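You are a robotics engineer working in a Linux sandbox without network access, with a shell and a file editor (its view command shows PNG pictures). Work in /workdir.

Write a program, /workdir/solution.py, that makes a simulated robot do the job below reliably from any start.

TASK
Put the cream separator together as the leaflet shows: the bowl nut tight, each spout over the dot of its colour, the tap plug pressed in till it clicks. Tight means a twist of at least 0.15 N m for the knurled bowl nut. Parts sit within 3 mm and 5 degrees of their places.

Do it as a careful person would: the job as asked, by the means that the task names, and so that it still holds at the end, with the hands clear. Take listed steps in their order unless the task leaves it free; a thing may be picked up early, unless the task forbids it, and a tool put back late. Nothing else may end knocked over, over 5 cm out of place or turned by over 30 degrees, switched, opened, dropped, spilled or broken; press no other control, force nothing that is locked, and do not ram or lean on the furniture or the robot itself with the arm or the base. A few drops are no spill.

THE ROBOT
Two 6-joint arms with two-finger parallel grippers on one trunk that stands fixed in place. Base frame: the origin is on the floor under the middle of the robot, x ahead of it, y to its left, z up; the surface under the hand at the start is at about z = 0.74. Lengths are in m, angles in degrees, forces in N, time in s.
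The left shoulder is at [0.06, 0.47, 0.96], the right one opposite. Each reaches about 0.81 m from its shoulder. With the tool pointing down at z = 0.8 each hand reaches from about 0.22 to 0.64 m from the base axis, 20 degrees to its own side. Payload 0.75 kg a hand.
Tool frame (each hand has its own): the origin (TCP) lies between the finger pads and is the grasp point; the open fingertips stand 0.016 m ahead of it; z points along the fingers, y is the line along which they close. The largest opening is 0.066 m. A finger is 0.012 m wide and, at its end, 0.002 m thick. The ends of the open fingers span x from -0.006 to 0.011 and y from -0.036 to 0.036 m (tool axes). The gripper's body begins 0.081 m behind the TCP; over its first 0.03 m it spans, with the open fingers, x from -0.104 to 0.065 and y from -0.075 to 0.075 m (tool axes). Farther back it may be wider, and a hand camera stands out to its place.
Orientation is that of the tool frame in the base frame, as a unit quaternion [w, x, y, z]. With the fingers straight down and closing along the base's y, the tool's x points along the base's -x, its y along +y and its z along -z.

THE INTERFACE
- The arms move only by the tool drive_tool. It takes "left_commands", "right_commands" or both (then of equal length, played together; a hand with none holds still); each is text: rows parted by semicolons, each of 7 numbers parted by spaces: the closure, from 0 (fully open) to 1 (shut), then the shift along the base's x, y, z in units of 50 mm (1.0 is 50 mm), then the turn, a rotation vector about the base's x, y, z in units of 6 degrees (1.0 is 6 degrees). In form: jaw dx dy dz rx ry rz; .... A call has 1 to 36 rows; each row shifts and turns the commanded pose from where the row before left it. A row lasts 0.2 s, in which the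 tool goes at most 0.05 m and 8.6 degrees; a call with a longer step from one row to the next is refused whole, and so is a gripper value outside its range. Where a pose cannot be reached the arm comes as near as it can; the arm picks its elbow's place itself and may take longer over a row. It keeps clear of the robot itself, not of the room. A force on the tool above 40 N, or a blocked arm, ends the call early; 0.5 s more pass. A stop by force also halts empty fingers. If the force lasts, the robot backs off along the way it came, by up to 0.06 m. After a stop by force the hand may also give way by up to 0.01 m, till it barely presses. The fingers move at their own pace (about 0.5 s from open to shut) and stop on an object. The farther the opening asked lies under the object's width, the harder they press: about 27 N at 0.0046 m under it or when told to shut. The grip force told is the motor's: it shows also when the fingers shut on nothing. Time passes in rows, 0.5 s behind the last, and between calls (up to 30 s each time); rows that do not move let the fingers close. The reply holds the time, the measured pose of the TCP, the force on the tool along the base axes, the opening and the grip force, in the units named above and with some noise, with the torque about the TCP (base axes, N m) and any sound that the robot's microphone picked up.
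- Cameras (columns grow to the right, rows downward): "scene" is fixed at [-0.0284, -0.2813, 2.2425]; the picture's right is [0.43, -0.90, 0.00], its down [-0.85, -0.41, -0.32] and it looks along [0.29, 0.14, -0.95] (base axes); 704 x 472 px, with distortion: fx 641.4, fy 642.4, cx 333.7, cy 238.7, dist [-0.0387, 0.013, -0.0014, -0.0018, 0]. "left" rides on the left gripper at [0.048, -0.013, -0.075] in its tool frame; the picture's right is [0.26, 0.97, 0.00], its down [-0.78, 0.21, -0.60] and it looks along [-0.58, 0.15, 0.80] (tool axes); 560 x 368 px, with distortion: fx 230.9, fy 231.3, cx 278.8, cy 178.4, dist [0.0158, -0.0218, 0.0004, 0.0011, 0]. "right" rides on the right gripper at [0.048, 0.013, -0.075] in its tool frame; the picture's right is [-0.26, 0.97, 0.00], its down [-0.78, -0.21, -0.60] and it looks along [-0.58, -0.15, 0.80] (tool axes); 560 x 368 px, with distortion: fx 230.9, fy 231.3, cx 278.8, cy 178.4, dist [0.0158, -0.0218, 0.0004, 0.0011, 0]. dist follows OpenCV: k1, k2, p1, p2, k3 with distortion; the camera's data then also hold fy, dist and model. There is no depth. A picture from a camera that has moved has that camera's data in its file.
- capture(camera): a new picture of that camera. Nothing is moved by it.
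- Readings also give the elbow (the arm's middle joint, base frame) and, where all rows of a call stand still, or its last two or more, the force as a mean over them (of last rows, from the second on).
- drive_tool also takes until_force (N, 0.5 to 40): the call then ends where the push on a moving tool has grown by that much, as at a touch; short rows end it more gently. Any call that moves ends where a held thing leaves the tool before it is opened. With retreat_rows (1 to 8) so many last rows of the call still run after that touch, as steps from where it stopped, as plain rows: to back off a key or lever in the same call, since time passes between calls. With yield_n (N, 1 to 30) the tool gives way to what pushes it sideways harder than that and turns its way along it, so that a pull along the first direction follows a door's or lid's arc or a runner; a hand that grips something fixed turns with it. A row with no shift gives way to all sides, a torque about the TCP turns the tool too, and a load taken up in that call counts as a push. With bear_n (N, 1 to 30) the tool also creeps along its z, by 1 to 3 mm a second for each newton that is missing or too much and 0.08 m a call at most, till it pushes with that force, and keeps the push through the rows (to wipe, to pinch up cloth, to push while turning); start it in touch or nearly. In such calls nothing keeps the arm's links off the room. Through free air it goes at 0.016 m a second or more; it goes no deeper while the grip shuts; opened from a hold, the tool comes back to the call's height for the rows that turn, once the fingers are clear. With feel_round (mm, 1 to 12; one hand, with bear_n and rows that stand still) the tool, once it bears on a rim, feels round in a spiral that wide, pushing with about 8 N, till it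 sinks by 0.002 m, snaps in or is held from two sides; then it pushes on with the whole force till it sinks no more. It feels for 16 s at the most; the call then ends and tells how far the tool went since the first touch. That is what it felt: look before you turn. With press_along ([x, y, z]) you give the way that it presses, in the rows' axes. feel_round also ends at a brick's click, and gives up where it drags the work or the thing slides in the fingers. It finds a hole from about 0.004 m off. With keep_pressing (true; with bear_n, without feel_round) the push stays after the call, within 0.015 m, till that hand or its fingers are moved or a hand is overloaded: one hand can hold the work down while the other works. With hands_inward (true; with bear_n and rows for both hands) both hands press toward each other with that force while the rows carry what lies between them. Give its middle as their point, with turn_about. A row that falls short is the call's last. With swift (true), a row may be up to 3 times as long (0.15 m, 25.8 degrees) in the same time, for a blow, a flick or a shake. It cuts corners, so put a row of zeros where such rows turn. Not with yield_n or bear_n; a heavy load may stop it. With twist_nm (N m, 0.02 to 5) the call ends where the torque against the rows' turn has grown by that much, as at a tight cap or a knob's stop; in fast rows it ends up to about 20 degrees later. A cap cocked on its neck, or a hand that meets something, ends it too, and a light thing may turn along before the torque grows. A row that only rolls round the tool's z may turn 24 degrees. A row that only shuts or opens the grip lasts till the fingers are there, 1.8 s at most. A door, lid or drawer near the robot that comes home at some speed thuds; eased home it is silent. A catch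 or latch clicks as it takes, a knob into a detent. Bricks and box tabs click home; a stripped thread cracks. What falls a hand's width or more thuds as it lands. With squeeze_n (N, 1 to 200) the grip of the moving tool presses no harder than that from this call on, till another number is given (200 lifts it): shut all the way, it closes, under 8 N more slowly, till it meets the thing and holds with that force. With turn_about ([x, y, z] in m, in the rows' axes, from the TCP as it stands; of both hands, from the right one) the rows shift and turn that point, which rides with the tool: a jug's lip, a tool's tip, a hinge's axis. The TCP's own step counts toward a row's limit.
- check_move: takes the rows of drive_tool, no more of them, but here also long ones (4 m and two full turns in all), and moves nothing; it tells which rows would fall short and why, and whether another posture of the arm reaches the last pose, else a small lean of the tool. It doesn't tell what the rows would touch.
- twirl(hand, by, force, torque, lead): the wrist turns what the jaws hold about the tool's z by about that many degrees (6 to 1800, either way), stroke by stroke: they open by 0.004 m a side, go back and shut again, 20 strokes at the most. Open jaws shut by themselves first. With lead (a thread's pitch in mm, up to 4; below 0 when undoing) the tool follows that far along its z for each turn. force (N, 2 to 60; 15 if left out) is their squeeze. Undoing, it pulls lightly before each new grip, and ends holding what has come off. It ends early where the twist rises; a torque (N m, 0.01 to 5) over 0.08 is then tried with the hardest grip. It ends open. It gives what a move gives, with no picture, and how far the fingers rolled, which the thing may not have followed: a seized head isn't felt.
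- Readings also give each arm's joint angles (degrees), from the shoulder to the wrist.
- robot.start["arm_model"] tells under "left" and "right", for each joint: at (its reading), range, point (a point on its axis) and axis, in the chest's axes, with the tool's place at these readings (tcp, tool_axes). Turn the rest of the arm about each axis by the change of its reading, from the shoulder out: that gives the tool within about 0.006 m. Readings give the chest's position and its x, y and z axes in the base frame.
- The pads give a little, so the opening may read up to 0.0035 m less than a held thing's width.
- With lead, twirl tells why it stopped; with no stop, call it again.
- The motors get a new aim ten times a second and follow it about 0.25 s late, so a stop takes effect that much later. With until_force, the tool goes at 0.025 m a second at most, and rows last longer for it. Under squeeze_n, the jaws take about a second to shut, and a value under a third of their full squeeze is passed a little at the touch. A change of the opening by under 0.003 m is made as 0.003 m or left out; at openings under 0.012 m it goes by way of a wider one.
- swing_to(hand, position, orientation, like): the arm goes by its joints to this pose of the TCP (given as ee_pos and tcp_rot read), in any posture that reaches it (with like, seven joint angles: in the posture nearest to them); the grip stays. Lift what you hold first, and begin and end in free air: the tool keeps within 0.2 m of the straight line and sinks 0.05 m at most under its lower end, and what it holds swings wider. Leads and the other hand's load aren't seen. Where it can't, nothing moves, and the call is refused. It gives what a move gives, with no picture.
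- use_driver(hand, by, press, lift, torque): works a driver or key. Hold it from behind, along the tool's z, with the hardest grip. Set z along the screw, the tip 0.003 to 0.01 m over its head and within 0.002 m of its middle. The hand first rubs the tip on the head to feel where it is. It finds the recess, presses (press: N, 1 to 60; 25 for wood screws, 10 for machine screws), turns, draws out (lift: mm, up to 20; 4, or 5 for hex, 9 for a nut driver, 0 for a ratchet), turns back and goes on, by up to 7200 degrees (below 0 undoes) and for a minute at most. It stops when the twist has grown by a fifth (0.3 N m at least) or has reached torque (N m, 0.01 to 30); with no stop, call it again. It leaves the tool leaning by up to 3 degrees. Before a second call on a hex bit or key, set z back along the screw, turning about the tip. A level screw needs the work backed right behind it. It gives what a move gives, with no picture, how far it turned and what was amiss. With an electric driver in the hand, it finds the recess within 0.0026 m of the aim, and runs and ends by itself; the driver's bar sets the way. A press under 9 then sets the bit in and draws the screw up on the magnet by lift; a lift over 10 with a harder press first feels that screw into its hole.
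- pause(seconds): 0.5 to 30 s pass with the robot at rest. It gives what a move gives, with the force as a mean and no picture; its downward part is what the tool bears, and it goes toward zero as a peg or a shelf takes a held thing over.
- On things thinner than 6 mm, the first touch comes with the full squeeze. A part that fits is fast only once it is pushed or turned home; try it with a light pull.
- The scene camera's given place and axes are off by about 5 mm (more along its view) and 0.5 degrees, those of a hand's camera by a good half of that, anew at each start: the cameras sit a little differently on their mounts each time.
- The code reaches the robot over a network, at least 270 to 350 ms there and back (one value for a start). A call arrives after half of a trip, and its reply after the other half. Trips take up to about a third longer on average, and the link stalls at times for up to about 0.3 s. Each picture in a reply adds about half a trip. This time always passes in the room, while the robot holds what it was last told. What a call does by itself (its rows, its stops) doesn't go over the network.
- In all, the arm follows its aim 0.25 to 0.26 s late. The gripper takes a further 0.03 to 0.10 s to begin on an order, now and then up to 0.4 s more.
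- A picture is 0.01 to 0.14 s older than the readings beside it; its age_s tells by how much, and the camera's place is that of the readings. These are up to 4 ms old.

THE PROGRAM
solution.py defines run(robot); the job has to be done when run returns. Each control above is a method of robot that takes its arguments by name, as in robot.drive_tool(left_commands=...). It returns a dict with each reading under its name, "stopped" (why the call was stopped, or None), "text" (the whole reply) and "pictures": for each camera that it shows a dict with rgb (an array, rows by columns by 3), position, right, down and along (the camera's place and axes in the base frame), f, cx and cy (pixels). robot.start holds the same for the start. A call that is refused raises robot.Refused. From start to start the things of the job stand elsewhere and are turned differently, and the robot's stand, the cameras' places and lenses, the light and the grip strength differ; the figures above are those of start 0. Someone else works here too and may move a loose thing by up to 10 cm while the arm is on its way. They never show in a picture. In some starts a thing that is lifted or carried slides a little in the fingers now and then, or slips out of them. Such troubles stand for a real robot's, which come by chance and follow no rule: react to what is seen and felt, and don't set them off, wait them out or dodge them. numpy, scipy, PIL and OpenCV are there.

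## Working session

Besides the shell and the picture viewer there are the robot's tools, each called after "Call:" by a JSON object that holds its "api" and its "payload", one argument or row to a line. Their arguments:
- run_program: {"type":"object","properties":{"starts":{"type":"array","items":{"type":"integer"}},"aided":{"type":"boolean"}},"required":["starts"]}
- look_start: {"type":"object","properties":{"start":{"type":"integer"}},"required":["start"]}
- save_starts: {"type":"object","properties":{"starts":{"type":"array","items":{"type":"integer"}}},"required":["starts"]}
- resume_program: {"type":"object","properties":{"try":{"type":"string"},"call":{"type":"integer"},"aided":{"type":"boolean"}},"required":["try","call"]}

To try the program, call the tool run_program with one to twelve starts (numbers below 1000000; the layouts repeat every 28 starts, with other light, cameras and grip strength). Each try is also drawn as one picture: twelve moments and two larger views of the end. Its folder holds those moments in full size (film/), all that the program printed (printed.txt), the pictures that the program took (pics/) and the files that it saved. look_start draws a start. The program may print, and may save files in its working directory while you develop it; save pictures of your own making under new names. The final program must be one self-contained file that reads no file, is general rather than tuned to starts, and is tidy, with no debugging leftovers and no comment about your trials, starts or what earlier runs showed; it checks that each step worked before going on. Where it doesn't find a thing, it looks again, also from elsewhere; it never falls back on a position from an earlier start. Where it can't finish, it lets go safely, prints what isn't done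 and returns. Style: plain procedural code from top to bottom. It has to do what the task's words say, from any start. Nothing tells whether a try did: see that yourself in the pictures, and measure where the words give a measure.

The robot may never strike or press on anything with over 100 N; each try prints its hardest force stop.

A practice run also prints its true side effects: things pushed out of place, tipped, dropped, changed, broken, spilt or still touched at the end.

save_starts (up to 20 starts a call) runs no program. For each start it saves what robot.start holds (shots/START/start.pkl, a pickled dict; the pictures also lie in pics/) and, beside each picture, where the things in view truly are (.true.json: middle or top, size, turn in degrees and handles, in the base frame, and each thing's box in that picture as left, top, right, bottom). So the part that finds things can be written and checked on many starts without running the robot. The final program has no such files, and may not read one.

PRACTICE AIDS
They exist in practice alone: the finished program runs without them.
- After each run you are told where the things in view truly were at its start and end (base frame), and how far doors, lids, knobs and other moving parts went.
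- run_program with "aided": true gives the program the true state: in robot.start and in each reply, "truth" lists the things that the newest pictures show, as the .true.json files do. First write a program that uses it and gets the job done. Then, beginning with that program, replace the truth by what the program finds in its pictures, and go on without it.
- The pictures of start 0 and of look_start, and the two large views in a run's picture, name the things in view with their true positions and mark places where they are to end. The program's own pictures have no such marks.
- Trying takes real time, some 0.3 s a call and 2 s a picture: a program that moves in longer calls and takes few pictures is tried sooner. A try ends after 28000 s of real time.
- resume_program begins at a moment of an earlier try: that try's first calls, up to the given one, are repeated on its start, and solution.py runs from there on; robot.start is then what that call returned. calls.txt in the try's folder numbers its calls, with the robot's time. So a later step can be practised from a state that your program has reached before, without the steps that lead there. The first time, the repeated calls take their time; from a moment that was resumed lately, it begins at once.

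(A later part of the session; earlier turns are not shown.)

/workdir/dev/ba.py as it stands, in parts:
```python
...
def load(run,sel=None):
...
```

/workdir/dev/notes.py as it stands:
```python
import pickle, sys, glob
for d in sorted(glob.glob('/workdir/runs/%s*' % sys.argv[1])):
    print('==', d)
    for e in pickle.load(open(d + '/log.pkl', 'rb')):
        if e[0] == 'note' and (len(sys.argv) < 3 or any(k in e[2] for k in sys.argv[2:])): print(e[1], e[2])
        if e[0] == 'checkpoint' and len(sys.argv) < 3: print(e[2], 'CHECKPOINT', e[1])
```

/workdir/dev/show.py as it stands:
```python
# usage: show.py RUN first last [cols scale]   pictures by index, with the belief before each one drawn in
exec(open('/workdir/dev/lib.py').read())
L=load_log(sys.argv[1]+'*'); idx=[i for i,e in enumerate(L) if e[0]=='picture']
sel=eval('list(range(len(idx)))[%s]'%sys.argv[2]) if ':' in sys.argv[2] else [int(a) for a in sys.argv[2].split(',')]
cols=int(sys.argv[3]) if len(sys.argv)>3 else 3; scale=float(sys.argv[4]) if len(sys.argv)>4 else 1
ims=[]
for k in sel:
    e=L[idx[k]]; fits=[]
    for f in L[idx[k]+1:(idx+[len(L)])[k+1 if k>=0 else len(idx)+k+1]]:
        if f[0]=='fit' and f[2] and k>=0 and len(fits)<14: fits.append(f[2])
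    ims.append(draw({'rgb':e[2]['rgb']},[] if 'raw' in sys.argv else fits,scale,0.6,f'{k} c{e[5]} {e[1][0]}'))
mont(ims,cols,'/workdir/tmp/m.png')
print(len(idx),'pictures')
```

```bash
cd /workdir; python dev/notes.py 016 plan TROUBLE placed relay press held refind | cut -c1-200
```

```text
== /workdir/runs/016_start0
25 plan blue spout ('right', 20, 0.7)
45 held home [ 2.4  4.2  1.  -1.6]
50 placed blue spout [None, 0.57] [ 3.4  2.7  0.8 -1.3]
50 plan yellow spout ('right', 20, 1.1)
66 held home [1.6 4.7 0.9 0.5]
71 placed yellow spout [None, None, 0.63] [0.8 3.8 2.4 0.9]
71 plan chamber ('right', 15, 0.6)
86 held home [1.1 1.9 0.7 0. ]
91 placed chamber [None, None, None, 0.49] [1.2 2.1 1.1 0. ]
91 plan float ('left', 35, 5.6)
110 held home [1.6 3.5 0.7 0. ]
115 placed float [None, None, 0.53, 0.59] [1.1 4.  1.9 0. ]
115 plan tank ('right', 25, 0.5)
133 held home [ 7.9 10.5  4.   0. ]
138 placed tank [None, None, None, None] [ 8.5 10.9  4.2  0. ]
138 plan plug ('right', 45, 4.3)
156 held home [1.8 3.1 0.6 0. ]
157 press 5 [ 4.4 -5.8  1.   0. ] [0.4, -0.2, -0.7] None []
159 press 10 [ 14.2 -20.4   4.2   0. ] [-1.3, -1.1, -1.6] None []
161 press 15 [ 24.5 -39.3   6.9   0. ] [7.0, 6.8, 4.4] None []
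163 press 20 [ 43.8 -63.   11.8   0. ] [-4.8, -4.5, -4.1] None []
165 press 25 [ 65.5 -89.1  17.4   0. ] [2.3, 2.7, -1.0] None []
167 press 30 [  87.2 -114.6   23.2    0. ] [0.8, -1.0, 0.4] None []
173 placed plug [None, None, None, None] [  90.  -111.3   26.1    0. ]
== /workdir/runs/016_start18
25 plan blue spout ('left', 30, 0.9)
45 held home [ 0.2  1.1  0.6 -0.3]
50 placed blue spout [None, 0.56] [ 0.9  1.1  0.9 -0.6]
50 plan yellow spout ('right', 35, 1.9)
67 held home [2.1 1.4 1.6 0.3]
72 placed yellow spout [None, None, 0.57] [2.1 1.1 1.1 0.3]
72 plan chamber ('right', 40, 1.3)
87 held home [ 1.  -0.2  0.2  0. ]
92 placed chamber [None, None, None, None] [0.4 0.1 0.2 0. ]
92 plan float ('left', 15, 0.8)
108 held home [2.2 3.8 1.3 0. ]
113 placed float [None, None, 0.45, None] [2.  4.  1.4 0. ]
113 plan tank ('right', 45, 1.4)
129 held home [0.1 0.1 0.8 0. ]
134 placed tank [None, None, None, 0.7] [ 2.1 -1.4  0.9  0. ]
134 TROUBLE plug no hand can reach it
== /workdir/runs/016_start2
25 plan blue spout ('right', 25, 1.0)
43 held home [ 0.9  0.4  0.2 -0.4]
48 placed blue spout [None, 0.55] [ 0.3  0.6  0.8 -2.4]
48 plan yellow spout ('right', 20, 1.2)
64 held home [1.5 2.3 0.5 0.1]
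69 placed yellow spout [None, None, 0.63] [1.6 2.  1.4 0.4]
69 plan chamber ('right', 40, 1.2)
86 held home [0.6 1.9 0.7 0. ]
91 placed chamber [None, None, None, 0.52] [0.4 1.2 0.7 0. ]
91 plan float ('left', 30, 3.4)
111 held home [1.6 5.1 0.8 0. ]
116 placed float [None, None, 0.51, 0.6] [0.8 4.  1.1 0. ]
116 plan tank ('right', 30, 0.6)
131 held home [ 1.  -2.5  0.3  0. ]
136 placed tank [None, None, None, 0.85] [ 2.4 -0.7  0.2  0. ]
136 plan plug ('right', 50, 1.0)
154 held home [ 3.4 10.5  0.4  0. ]
155 press 5 [0.9 3.5 0.9 0. ] [2.7, 2.0, -0.3] None []
157 press 10 [ 2.7 -0.8  1.3  0. ] [2.8, 4.5, 6.2] None []
159 press 15 [ 4.5 -1.3  0.6  0. ] [10.2, 11.3, 13.7] None ['heard: snap']
161 press 20 [ 6.  -0.6  1.3  0. ] [8.1, 7.7, 14.6] None []
163 press 25 [12.9  0.   1.2  0. ] [11.2, 11.0, 19.5] None []
165 press 30 [24.4 -0.2  2.   0. ] [10.3, 10.8, 20.8] None []
171 placed plug [None, None, 0.5, None] [25.6  1.8  2.4  0. ]
== /workdir/runs/016_start23
25 plan blue spout ('right', 25, 0.9)
46 held home [ 0.8  1.2  0.3 -0.3]
51 placed blue spout [None, 0.55] [ 0.8  0.6  0.5 -0.5]
51 plan yellow spout ('right', 20, 0.9)
67 held home [1.6 3.1 0.  0.3]
72 placed yellow spout [None, None, None] [2.2 5.8 0.1 0.6]
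72 plan chamber ('right', 35, 0.8)
74 TROUBLE chamber it is no longer where it was
78 refind False
78 TROUBLE chamber lost
== /workdir/runs/016_start27
25 plan blue spout ('right', 20, 0.4)
42 held home [ 0.8 -0.3  0.6  0.2]
47 placed blue spout [0.53, None] [1.7 0.9 0.8 0.2]
47 plan yellow spout ('right', 15, 1.0)
63 held home [ 0.9  2.2  0.1 -0.6]
68 placed yellow spout [None, None, 0.6] [ 0.5  1.9  1.1 -0.2]
68 plan chamber ('right', 20, 0.5)
84 held home [0.7 2.1 0.3 0. ]
89 placed chamber [None, None, None, 0.62] [0.9 2.  0.3 0. ]
89 relay float left 35 8.77 [560. -10. 740.]
103 plan float ('right', 30, 5.0)
107 TROUBLE float stopped in row 7 (right hand): the arm was blocked; the commanded pose is now the measured one
== /workdir/runs/016_start7
25 plan blue spout ('right', 15, 0.8)
47 held home [ 1.4  3.8  1.5 -1.4]
52 placed blue spout [None, 0.57] [ 0.8  1.1  0.4 -1. ]
52 plan yellow spout ('right', 20, 1.0)
70 held home [1.7 3.  0.3 0.5]
75 placed yellow spout [None, None, 0.61] [1.4 2.5 1.1 0.1]
75 plan chamber ('right', 20, 0.5)
89 held home [2.4 6.  0.6 0. ]
94 placed chamber [None, None, None, None] [2.6 6.1 0.8 0. ]
94 plan float ('left', 20, 2.0)
111 held home [2.5 3.8 1.9 0. ]
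116 placed float [None, None, 0.48, 0.58] [1.4 1.9 2.7 0. ]
116 plan tank ('right', 25, 0.5)
135 held home [1.1 2.  0.9 0. ]
140 placed tank [None, None, None, 0.79] [0.9 1.  0.2 0. ]
140 TROUBLE plug lost
144 refind False
144 TROUBLE plug lost
```

```bash
cd /workdir && python dev/notes.py 016_start18 | cut -c1-230 | sed -n 19,200p; python dev/show.py 016_start18 12:30 4 0.85
```

```text
25 find holder True [258.4  99.2 740. ]
25 find plug True [286.9 100.1 746.3]
25 CHECKPOINT survey
25 plan blue spout ('left', 30, 0.9)
28 take look blue spout 0.61 [ 1.2  1.4 -0.1  0.   0.1 -0.7]
31 closed [-0.  -0.4  1.1] after [0.5 0.3 1.1] width 5.20 26.20
32 CHECKPOINT held blue spout
34 sight blue spout 0.50 moved [ 0.4 -0.3  0.3  0.2  0.1 -0.1] tower [0.69] [-1.8 -1.6 -0.5] w 5.20
36 sight blue spout 0.53 moved [ 0.1  0.2  0.1 -0.1  0.  -0.2] tower [None] [ 0. -0. -0.] w 5.20
38 sight blue spout 0.54 moved [ 0.  -0.2 -0.1  0.   0.   0. ] tower [None] [-0.  0.  0.] w 5.20
42 at entry [-0.2  0.4 12.3]
43 down to 5.30 [0.6 1.3 5.2] [-0.1, -0.1, 3.9]
44 down to -2.70 [-0.2 -0.   0.6] [-1.4, 0.2, 6.1]
45 sight blue spout 0.50 moved [-0.4  0.3 -0.3 -0.3 -0.4  0.2] tower [None] [-0.  0.  0.] w 5.20
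45 held home [ 0.2  1.1  0.6 -0.3]
50 placed blue spout [None, 0.56] [ 0.9  1.1  0.9 -0.6]
50 [('skim milk ', [0.386, 0.125], [0.829, 0.887], 126.0, 0), ('cream spou', [0.326, -0.323], [0.74, 0.782], -92.0, 0), ('float cham', [0.565, -0.088], [0.74, 0.786], -99.0, 0), ('milk float', [0.438, 0.616], [0.74, 0.766], -168.0
50 CHECKPOINT blue spout
50 plan yellow spout ('right', 35, 1.9)
53 take look yellow spout 0.63 [-1.4  0.2 -0.1 -0.  -0.1 -0.7]
56 closed [-0.1  0.2  0.1] after [-0.5 -0.3  0.3] width 5.30 26.50
57 CHECKPOINT held yellow spout
59 sight yellow spout 0.56 moved [-0.5 -0.  -0.3 -0.5  0.2  0.4] tower [None, 0.6] [ 0.4  2.5 -0.4] w 5.30
61 sight yellow spout 0.56 moved [-0.4  0.3 -0.2 -0.4 -0.1  0.3] tower [None, None] [ 0.  0. -0.] w 5.20
63 sight yellow spout 0.56 moved [-0.1  0.1 -0.  -0.2  0.   0.1] tower [None, None] [ 0.  0. -0.] w 5.20
64 at entry [ 0.1 -0.4 12.7]
65 down to 4.80 [-0.2 -0.7  5.8] [1.4, 3.9, 4.4]
66 down to -3.20 [-0.9  1.5 -0.7] [2.5, 2.9, 6.1]
67 sight yellow spout 0.49 moved [-1.7  0.1 -1.3  0.2 -1.2 -0.2] tower [None, None] [ 0.  0. -0.] w 5.50
67 held home [2.1 1.4 1.6 0.3]
72 placed yellow spout [None, None, 0.57] [2.1 1.1 1.1 0.3]
72 [('skim milk ', [0.398, 0.132], [0.829, 0.887], 101.0, 0), ('cream spou', [0.384, 0.075], [0.879, 0.921], -129.0, 0), ('float cham', [0.565, -0.088], [0.74, 0.786], -99.0, 0), ('milk float', [0.438, 0.616], [0.74, 0.766], -168.
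72 CHECKPOINT yellow spout
72 plan chamber ('right', 40, 1.3)
74 take look chamber 0.58 [-1.1  1.4 -0.  -0.   0.1  0. ]
77 closed [-0.1 -0.3 -0.5] after [-0.7 -0.6 -0.6] width 6.20 26.30
78 CHECKPOINT held chamber
80 sight chamber None moved [0. 0. 0. 0. 0. 0.] tower [None, None, 0.49] [-0.4  0.4  0.7] w 6.20
82 sight chamber 0.41 moved [ 2.1 -0.6  1.7  0.6  1.6  0.7] tower [None, None, None] [-0.  0.  0.] w 6.20
84 at entry [-0.6  0.8 11.4]
85 down to 5.00 [-0.5  0.1  4.9] [-0.5, 0.7, 2.7]
86 down to -3.00 [-0.3  0.  -0. ] [1.6, 2.8, 2.9]
87 sight chamber 0.41 moved [ 0.7  0.1 -0.4  0.   0.4  0. ] tower [None, None, None] [-0. -0.  0.] w 6.20
87 held home [ 1.  -0.2  0.2  0. ]
92 placed chamber [None, None, None, None] [0.4 0.1 0.2 0. ]
92 [('skim milk ', [0.397, 0.131], [0.829, 0.887], 104.0, 0), ('cream spou', [0.385, 0.074], [0.879, 0.921], -128.0, 0), ('float cham', [0.405, 0.1], [0.913, 0.959], -38.0, 0), ('milk float', [0.438, 0.616], [0.74, 0.766], -168.0,
92 CHECKPOINT chamber
92 plan float ('left', 15, 0.8)
95 take look float 0.76 [-1.5 -1.3  0.2  0.2  0.2  0. ]
98 closed [-0.9  0.3 -0.8] after [-3.6 -1.  -1.3] width 12.70 26.10
99 CHECKPOINT held float
101 sight float 0.65 moved [-1.3 -0.2 -1.   0.5  0.2 -0.2] tower [None, None, None, 0.49] [-2.3  0.9 -0.3] w 12.70
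103 sight float 0.63 moved [-0.  -0.  -0.  -0.1 -0.3  0.1] tower [None, None, None, 0.55] [-0.3 -0.3  0. ] w 12.70
105 sight float 0.68 moved [-0.1  0.   0.5 -0.2 -0.2  0.1] tower [None, None, None, 0.52] [-0.2  0.  -0. ] w 12.70
106 at entry [0.1 0.1 8.3]
107 down to 1.00 [ 1.5 -1.1  3.9] [1.9, -3.5, 11.7]
108 sight float 0.60 moved [-0.3 -0.   0.2  0.4 -0.8 -0. ] tower [None, None, None, None] [ 0.  0. -0.] w 12.70
108 held home [2.2 3.8 1.3 0. ]
113 placed float [None, None, 0.45, None] [2.  4.  1.4 0. ]
113 [('skim milk ', [0.397, 0.131], [0.829, 0.887], 104.0, 0), ('cream spou', [0.385, 0.074], [0.879, 0.921], -128.0, 0), ('float cham', [0.406, 0.099], [0.913, 0.959], -38.0, 0), ('milk float', [0.407, 0.099], [0.924, 0.95], 72.0
113 CHECKPOINT float
113 plan tank ('right', 45, 1.4)
116 take look tank 0.65 [-0.4  0.8  0.   0.   0.  -0. ]
119 closed [0.6 0.  0.8] after [ 0.1 -0.9  1.1] width 3.00 26.10
120 CHECKPOINT held tank
122 sight tank 0.67 moved [ 1.6 -0.5 -2.6  1.8  0.4  0.5] tower [None, None, 0.47, 0.5] [0.9 1.3 0.9] w 3.00
124 sight tank 0.66 moved [-0.1  0.1  0.1 -0.1 -0.1 -0.1] tower [None, None, None, None] [ 0. -0.  0.] w 3.00
126 at entry [-0.1  0.7  6.7]
127 down to 3.50 [-0.2  0.4  5.7] [13.6, 19.7, 2.9]
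128 down to -3.00 [-0.8 -0.5 -0.7] [1.4, 3.6, 4.5]
129 sight tank 0.68 moved [-1.  -0.9 -0.3  0.4 -0.2 -0.6] tower [None, None, None, None] [-0.  0. -0.] w 2.90
129 held home [0.1 0.1 0.8 0. ]
134 placed tank [None, None, None, 0.7] [ 2.1 -1.4  0.9  0. ]
134 [('skim milk ', [0.398, 0.132], [0.829, 0.887], 104.0, 0), ('cream spou', [0.386, 0.076], [0.879, 0.921], -128.0, 0), ('float cham', [0.406, 0.102], [0.913, 0.959], -39.0, 0), ('milk float', [0.408, 0.101], [0.924, 0.95], 72.0
134 CHECKPOINT tank
134 TROUBLE plug no hand can reach it
42 pictures
```

View /workdir/tmp/m.png

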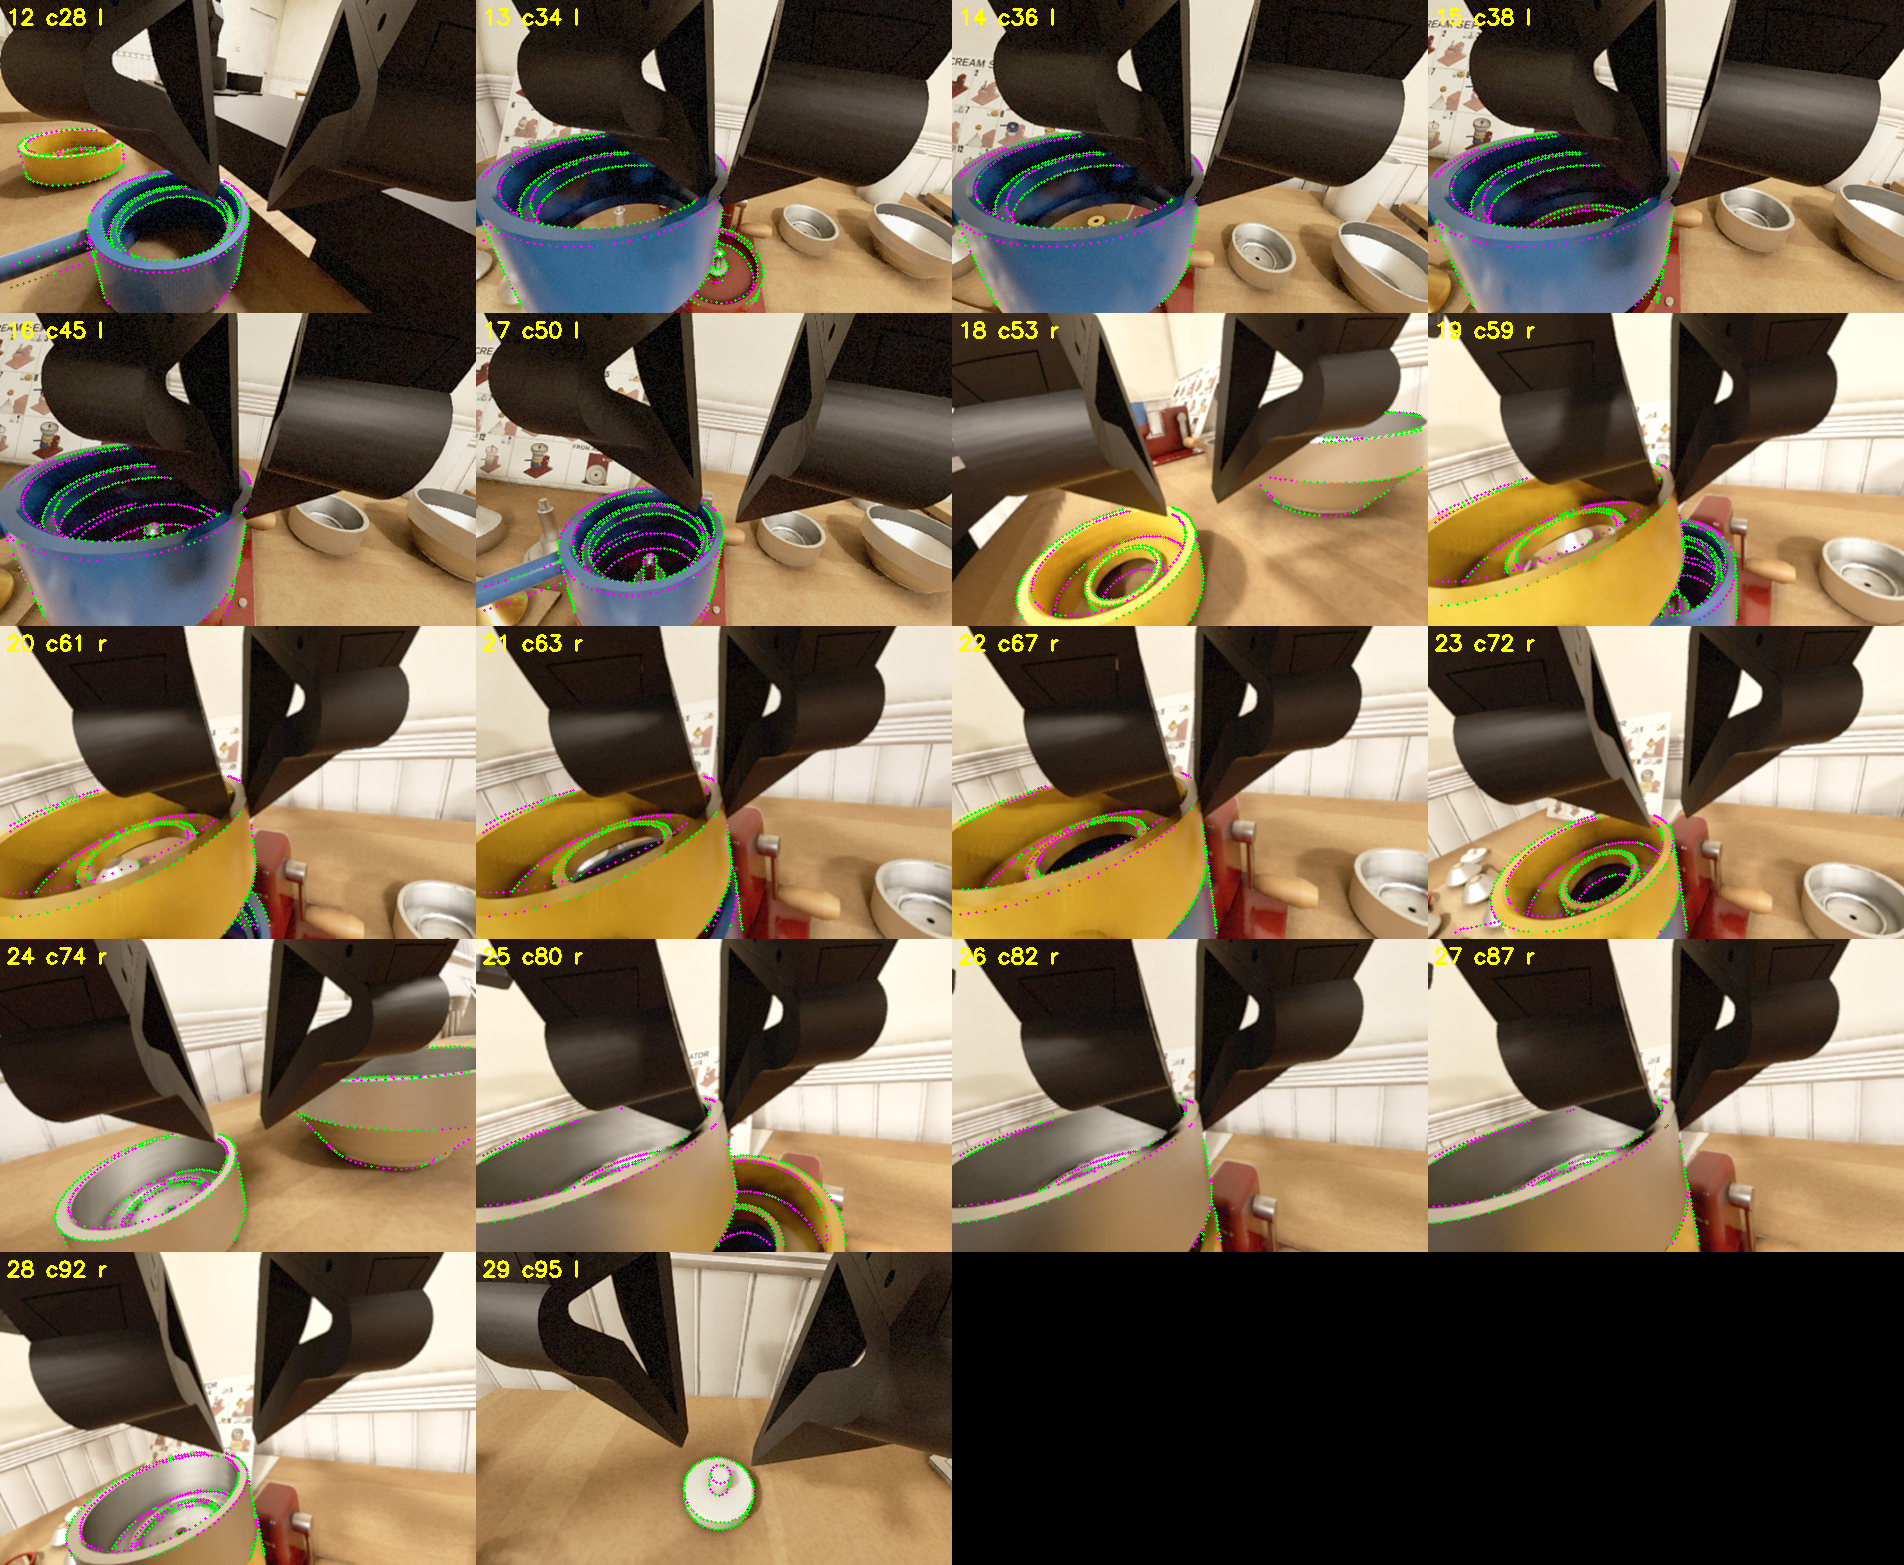

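```bash
cd /workdir && cat > dev/truth.py <<'EOF'
# usage: truth.py RUN name...   prints a thing's true pose whenever it changes
import pickle, sys, glob
for d in sorted(glob.glob('/workdir/runs/%s*' % sys.argv[1])):
    print('==', d); last = {}; k = -1
    for e in pickle.load(open(d + '/log.pkl', 'rb')):
        if e[0] != 'picture': continue
        k += 1
        if not e[4]: continue
        for t in (e[4]['things'] if isinstance(e[4], dict) else e[4]):
            if any(n in t['name'] for n in sys.argv[2:]):
                v = (t['centre'][:2], t['foot_top_z'], t['yaw'], t['tilt'])
                if last.get(t['name']) != v: print(k, 'c%d' % e[5], t['name'], *v)
                last[t['name']] = v
EOF
python dev/truth.py 016 skim | cut -c1-100; python dev/show.py 016_start18 13,17,19,24 2 1.7 raw; python -c "
import json; print(json.load(open('shots/0/pics/000_scene.true.json'))['things'][8:12])"
```

```text
== /workdir/runs/016_start0
0 c3 skim milk spout [0.311, -0.238] [0.74, 0.798] 91.0 0
13 c36 skim milk spout [0.298, -0.059] [0.927, 0.988] 129.0 1
14 c38 skim milk spout [0.39, -0.071] [0.924, 0.984] 126.0 1
15 c40 skim milk spout [0.39, -0.074] [0.842, 0.903] 125.0 1
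16 c45 skim milk spout [0.388, -0.072] [0.826, 0.893] 124.0 3
17 c50 skim milk spout [0.388, -0.074] [0.829, 0.887] 124.0 0
22 c66 skim milk spout [0.388, -0.073] [0.829, 0.89] 124.0 1
23 c71 skim milk spout [0.388, -0.074] [0.829, 0.887] 124.0 0
27 c86 skim milk spout [0.385, -0.074] [0.829, 0.887] 128.0 0
28 c91 skim milk spout [0.386, -0.074] [0.829, 0.887] 128.0 0
33 c110 skim milk spout [0.382, -0.079] [0.829, 0.887] 137.0 0
34 c115 skim milk spout [0.38, -0.081] [0.829, 0.887] 143.0 0
38 c133 skim milk spout [0.373, -0.097] [0.829, 0.887] 174.0 0
39 c138 skim milk spout [0.373, -0.098] [0.829, 0.887] 176.0 0
41 c148 skim milk spout [0.328, -0.053] [0.701, 0.904] -164.0 65
46 c160 skim milk spout [0.328, -0.054] [0.701, 0.904] -164.0 65
== /workdir/runs/016_start18
0 c3 skim milk spout [0.303, -0.097] [0.74, 0.798] -7.0 0
13 c34 skim milk spout [0.315, 0.189] [0.928, 0.989] 126.0 1
14 c36 skim milk spout [0.384, 0.124] [0.929, 0.989] 126.0 1
15 c38 skim milk spout [0.386, 0.126] [0.846, 0.906] 126.0 1
16 c45 skim milk spout [0.386, 0.126] [0.829, 0.888] 126.0 0
17 c50 skim milk spout [0.386, 0.125] [0.829, 0.887] 126.0 0
22 c67 skim milk spout [0.398, 0.132] [0.829, 0.887] 101.0 0
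28 c92 skim milk spout [0.397, 0.131] [0.829, 0.887] 104.0 0
38 c129 skim milk spout [0.398, 0.132] [0.829, 0.887] 104.0 0
== /workdir/runs/016_start2
0 c3 skim milk spout [0.353, -0.213] [0.74, 0.798] -18.0 0
13 c35 skim milk spout [0.492, -0.103] [0.923, 0.988] 124.0 3
14 c37 skim milk spout [0.435, -0.023] [0.928, 0.99] 125.0 1
15 c39 skim milk spout [0.435, -0.022] [0.845, 0.905] 125.0 0
16 c43 skim milk spout [0.436, -0.023] [0.828, 0.888] 125.0 0
17 c48 skim milk spout [0.436, -0.023] [0.829, 0.887] 125.0 0
22 c64 skim milk spout [0.437, -0.023] [0.829, 0.887] 126.0 0
23 c69 skim milk spout [0.437, -0.024] [0.829, 0.887] 126.0 0
38 c131 skim milk spout [0.433, -0.027] [0.829, 0.887] 133.0 0
39 c136 skim milk spout [0.433, -0.028] [0.829, 0.887] 135.0 0
48 c162 skim milk spout [0.433, -0.028] [0.829, 0.889] 135.0 1
49 c164 skim milk spout [0.432, -0.028] [0.829, 0.892] 135.0 3
50 c166 skim milk spout [0.432, -0.029] [0.829, 0.896] 135.0 4
51 c171 skim milk spout [0.433, -0.027] [0.829, 0.887] 135.0 0
== /workdir/runs/016_start23
0 c3 skim milk spout [0.431, -0.268] [0.74, 0.798] -15.0 0
13 c37 skim milk spout [0.54, -0.151] [0.926, 0.99] 127.0 2
14 c39 skim milk spout [0.486, -0.076] [0.929, 0.99] 128.0 1
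15 c41 skim milk spout [0.483, -0.074] [0.843, 0.905] 128.0 1
16 c46 skim milk spout [0.485, -0.075] [0.829, 0.889] 128.0 1
17 c51 skim milk spout [0.485, -0.076] [0.829, 0.887] 128.0 0
22 c67 skim milk spout [0.486, -0.075] [0.829, 0.887] 128.0 0
23 c72 skim milk spout [0.48, -0.085] [0.811, 0.909] 162.0 14
== /workdir/runs/016_start27
0 c3 skim milk spout [0.362, -0.288] [0.74, 0.798] -167.0 0
13 c34 skim milk spout [0.314, -0.181] [0.925, 0.99] 121.0 2
14 c36 skim milk spout [0.387, -0.123] [0.929, 0.99] 121.0 1
15 c38 skim milk spout [0.391, -0.123] [0.845, 0.906] 120.0 1
16 c42 skim milk spout [0.39, -0.122] [0.829, 0.887] 120.0 0
17 c47 skim milk spout [0.388, -0.123] [0.82, 0.905] 132.0 13
21 c59 skim milk spout [0.387, -0.124] [0.825, 0.9] 133.0 8
22 c63 skim milk spout [0.383, -0.126] [0.829, 0.887] 133.0 0
28 c89 skim milk spout [0.384, -0.126] [0.829, 0.887] 132.0 0
== /workdir/runs/016_start7
0 c3 skim milk spout [0.281, -0.218] [0.74, 0.798] -15.0 0
13 c37 skim milk spout [0.422, -0.061] [0.928, 0.989] 124.0 1
14 c39 skim milk spout [0.338, -0.024] [0.929, 0.988] 125.0 0
15 c41 skim milk spout [0.334, -0.024] [0.845, 0.904] 126.0 0
16 c47 skim milk spout [0.336, -0.024] [0.829, 0.893] 126.0 2
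17 c52 skim milk spout [0.335, -0.025] [0.829, 0.887] 126.0 0
22 c70 skim milk spout [0.335, -0.024] [0.829, 0.887] 126.0 0
23 c75 skim milk spout [0.336, -0.024] [0.829, 0.887] 126.0 0
28 c94 skim milk spout [0.337, -0.024] [0.829, 0.887] 126.0 0
33 c111 skim milk spout [0.335, -0.025] [0.829, 0.887] 127.0 0
42 pictures
[{'name': 'brass top disc', 'centre': [0.361, 0.035, 0.777], 'size': [0.06, 0.06, 0.034], 'yaw': -91.0, 'tilt': 0, 'foot_top_z': [0.759, 0.794], 'box': [268, 233, 292, 256]}, {'name': 'bowl hood', 'centre': [0.523, 0.25, 0.773], 'size': [0.07, 0.07, 0.066], 'yaw': -43.0, 'tilt': 0, 'foot_top_z': [0.74, 0.806], 'box': [220, 141, 249, 172]}, {'name': 'skim milk spout', 'centre': [0.311, -0.238, 0.769], 'size': [0.168, 0.104, 0.058], 'yaw': 91.0, 'tilt': 0, 'foot_top_z': [0.74, 0.798], 'box': [340, 292, 409, 338]}, {'name': 'cream spout', 'centre': [0.275, -0.442, 0.761], 'size': [0.168, 0.104, 0.042], 'yaw': -58.0, 'tilt': 0, 'foot_top_z': [0.74, 0.782], 'box': [427, 340, 482, 388]}]
```

View /workdir/tmp/m.png

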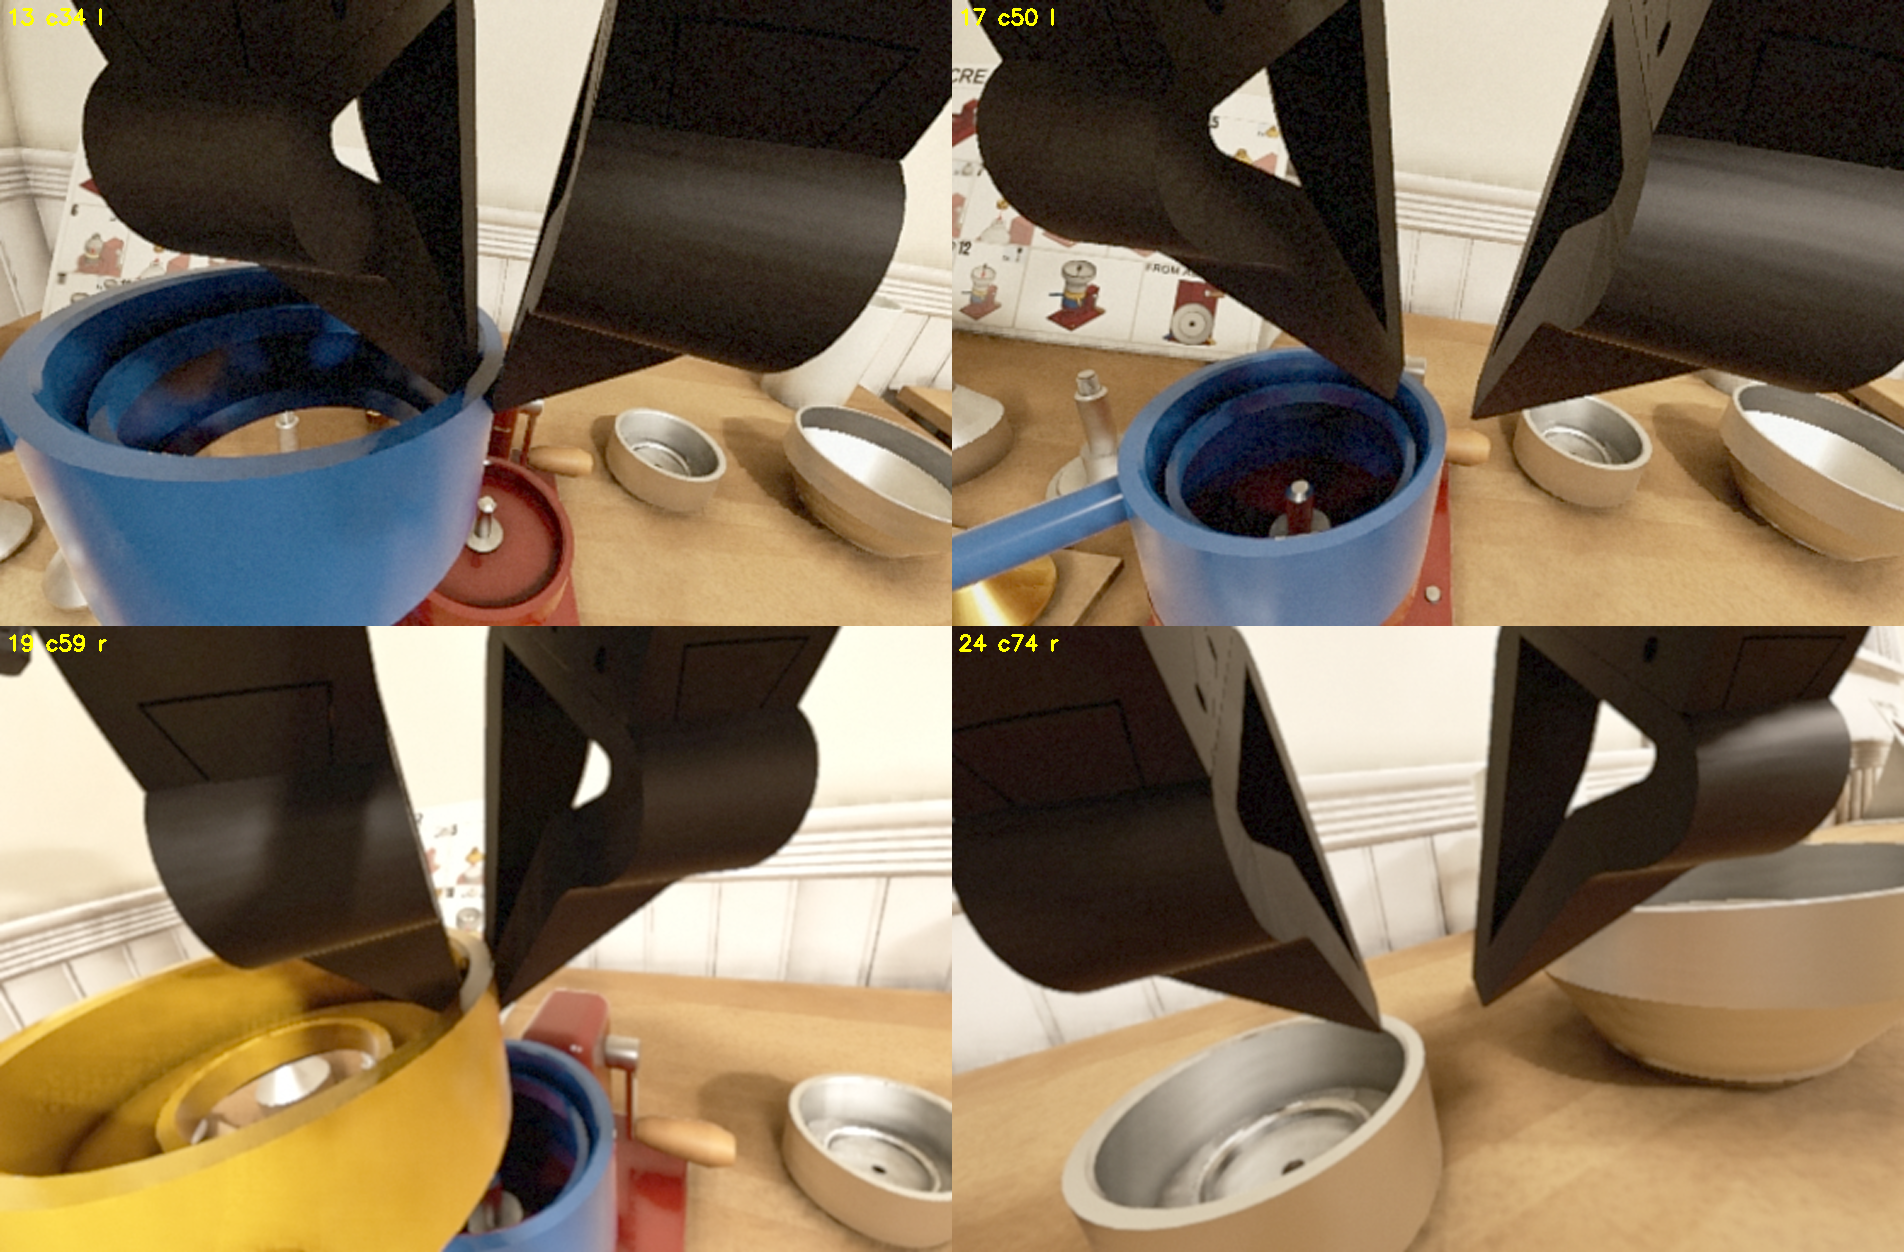

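```bash
cd /workdir; ls; wc -l src/* dev/*.py
```

```text
__pycache__
dev
pics
runs
shots
solution.py
src
start0
tmp
   130 src/a_geometry.py
    75 src/b_arm.py
    35 src/c_shapes.py
   128 src/d_belief.py
   319 src/e_vision.py
   201 src/f_find.py
   206 src/g_room.py
    70 src/h_plan.py
    21 src/i_survey.py
   198 src/j_skills.py
    36 src/k_nut.py
    84 dev/ba.py
    99 dev/ba2.py
    40 dev/base.py
    28 dev/dbg.py
    15 dev/e1.py
    38 dev/e2.py
    31 dev/e3.py
    25 dev/errfit.py
    22 dev/fing.py
    67 dev/fing2.py
    33 dev/fing3.py
    11 dev/fitbox.py
    20 dev/kin.py
     9 dev/lay.py
    23 dev/lay2.py
    41 dev/lib.py
    15 dev/mont.py
     6 dev/notes.py
    23 dev/rect.py
    12 dev/rect2.py
    13 dev/show.py
    16 dev/sysid.py
    11 dev/sysid2.py
    17 dev/sysid3.py
     7 dev/t1.py
    15 dev/t10.py
    14 dev/t11.py
    29 dev/t12.py
     7 dev/t13.py
    13 dev/t2.py
    32 dev/t3.py
    32 dev/t4.py
    19 dev/t5.py
     8 dev/t6.py
     8 dev/t7.py
    33 dev/t8.py
     7 dev/t9.py
    71 dev/trk.py
    13 dev/truth.py
    40 dev/vis.py
    28 dev/x1.py
    12 dev/x2.py
    18 dev/x3.py
    78 dev/x4.py
    23 dev/x5.py
    42 dev/x6.py
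  2667 total
```

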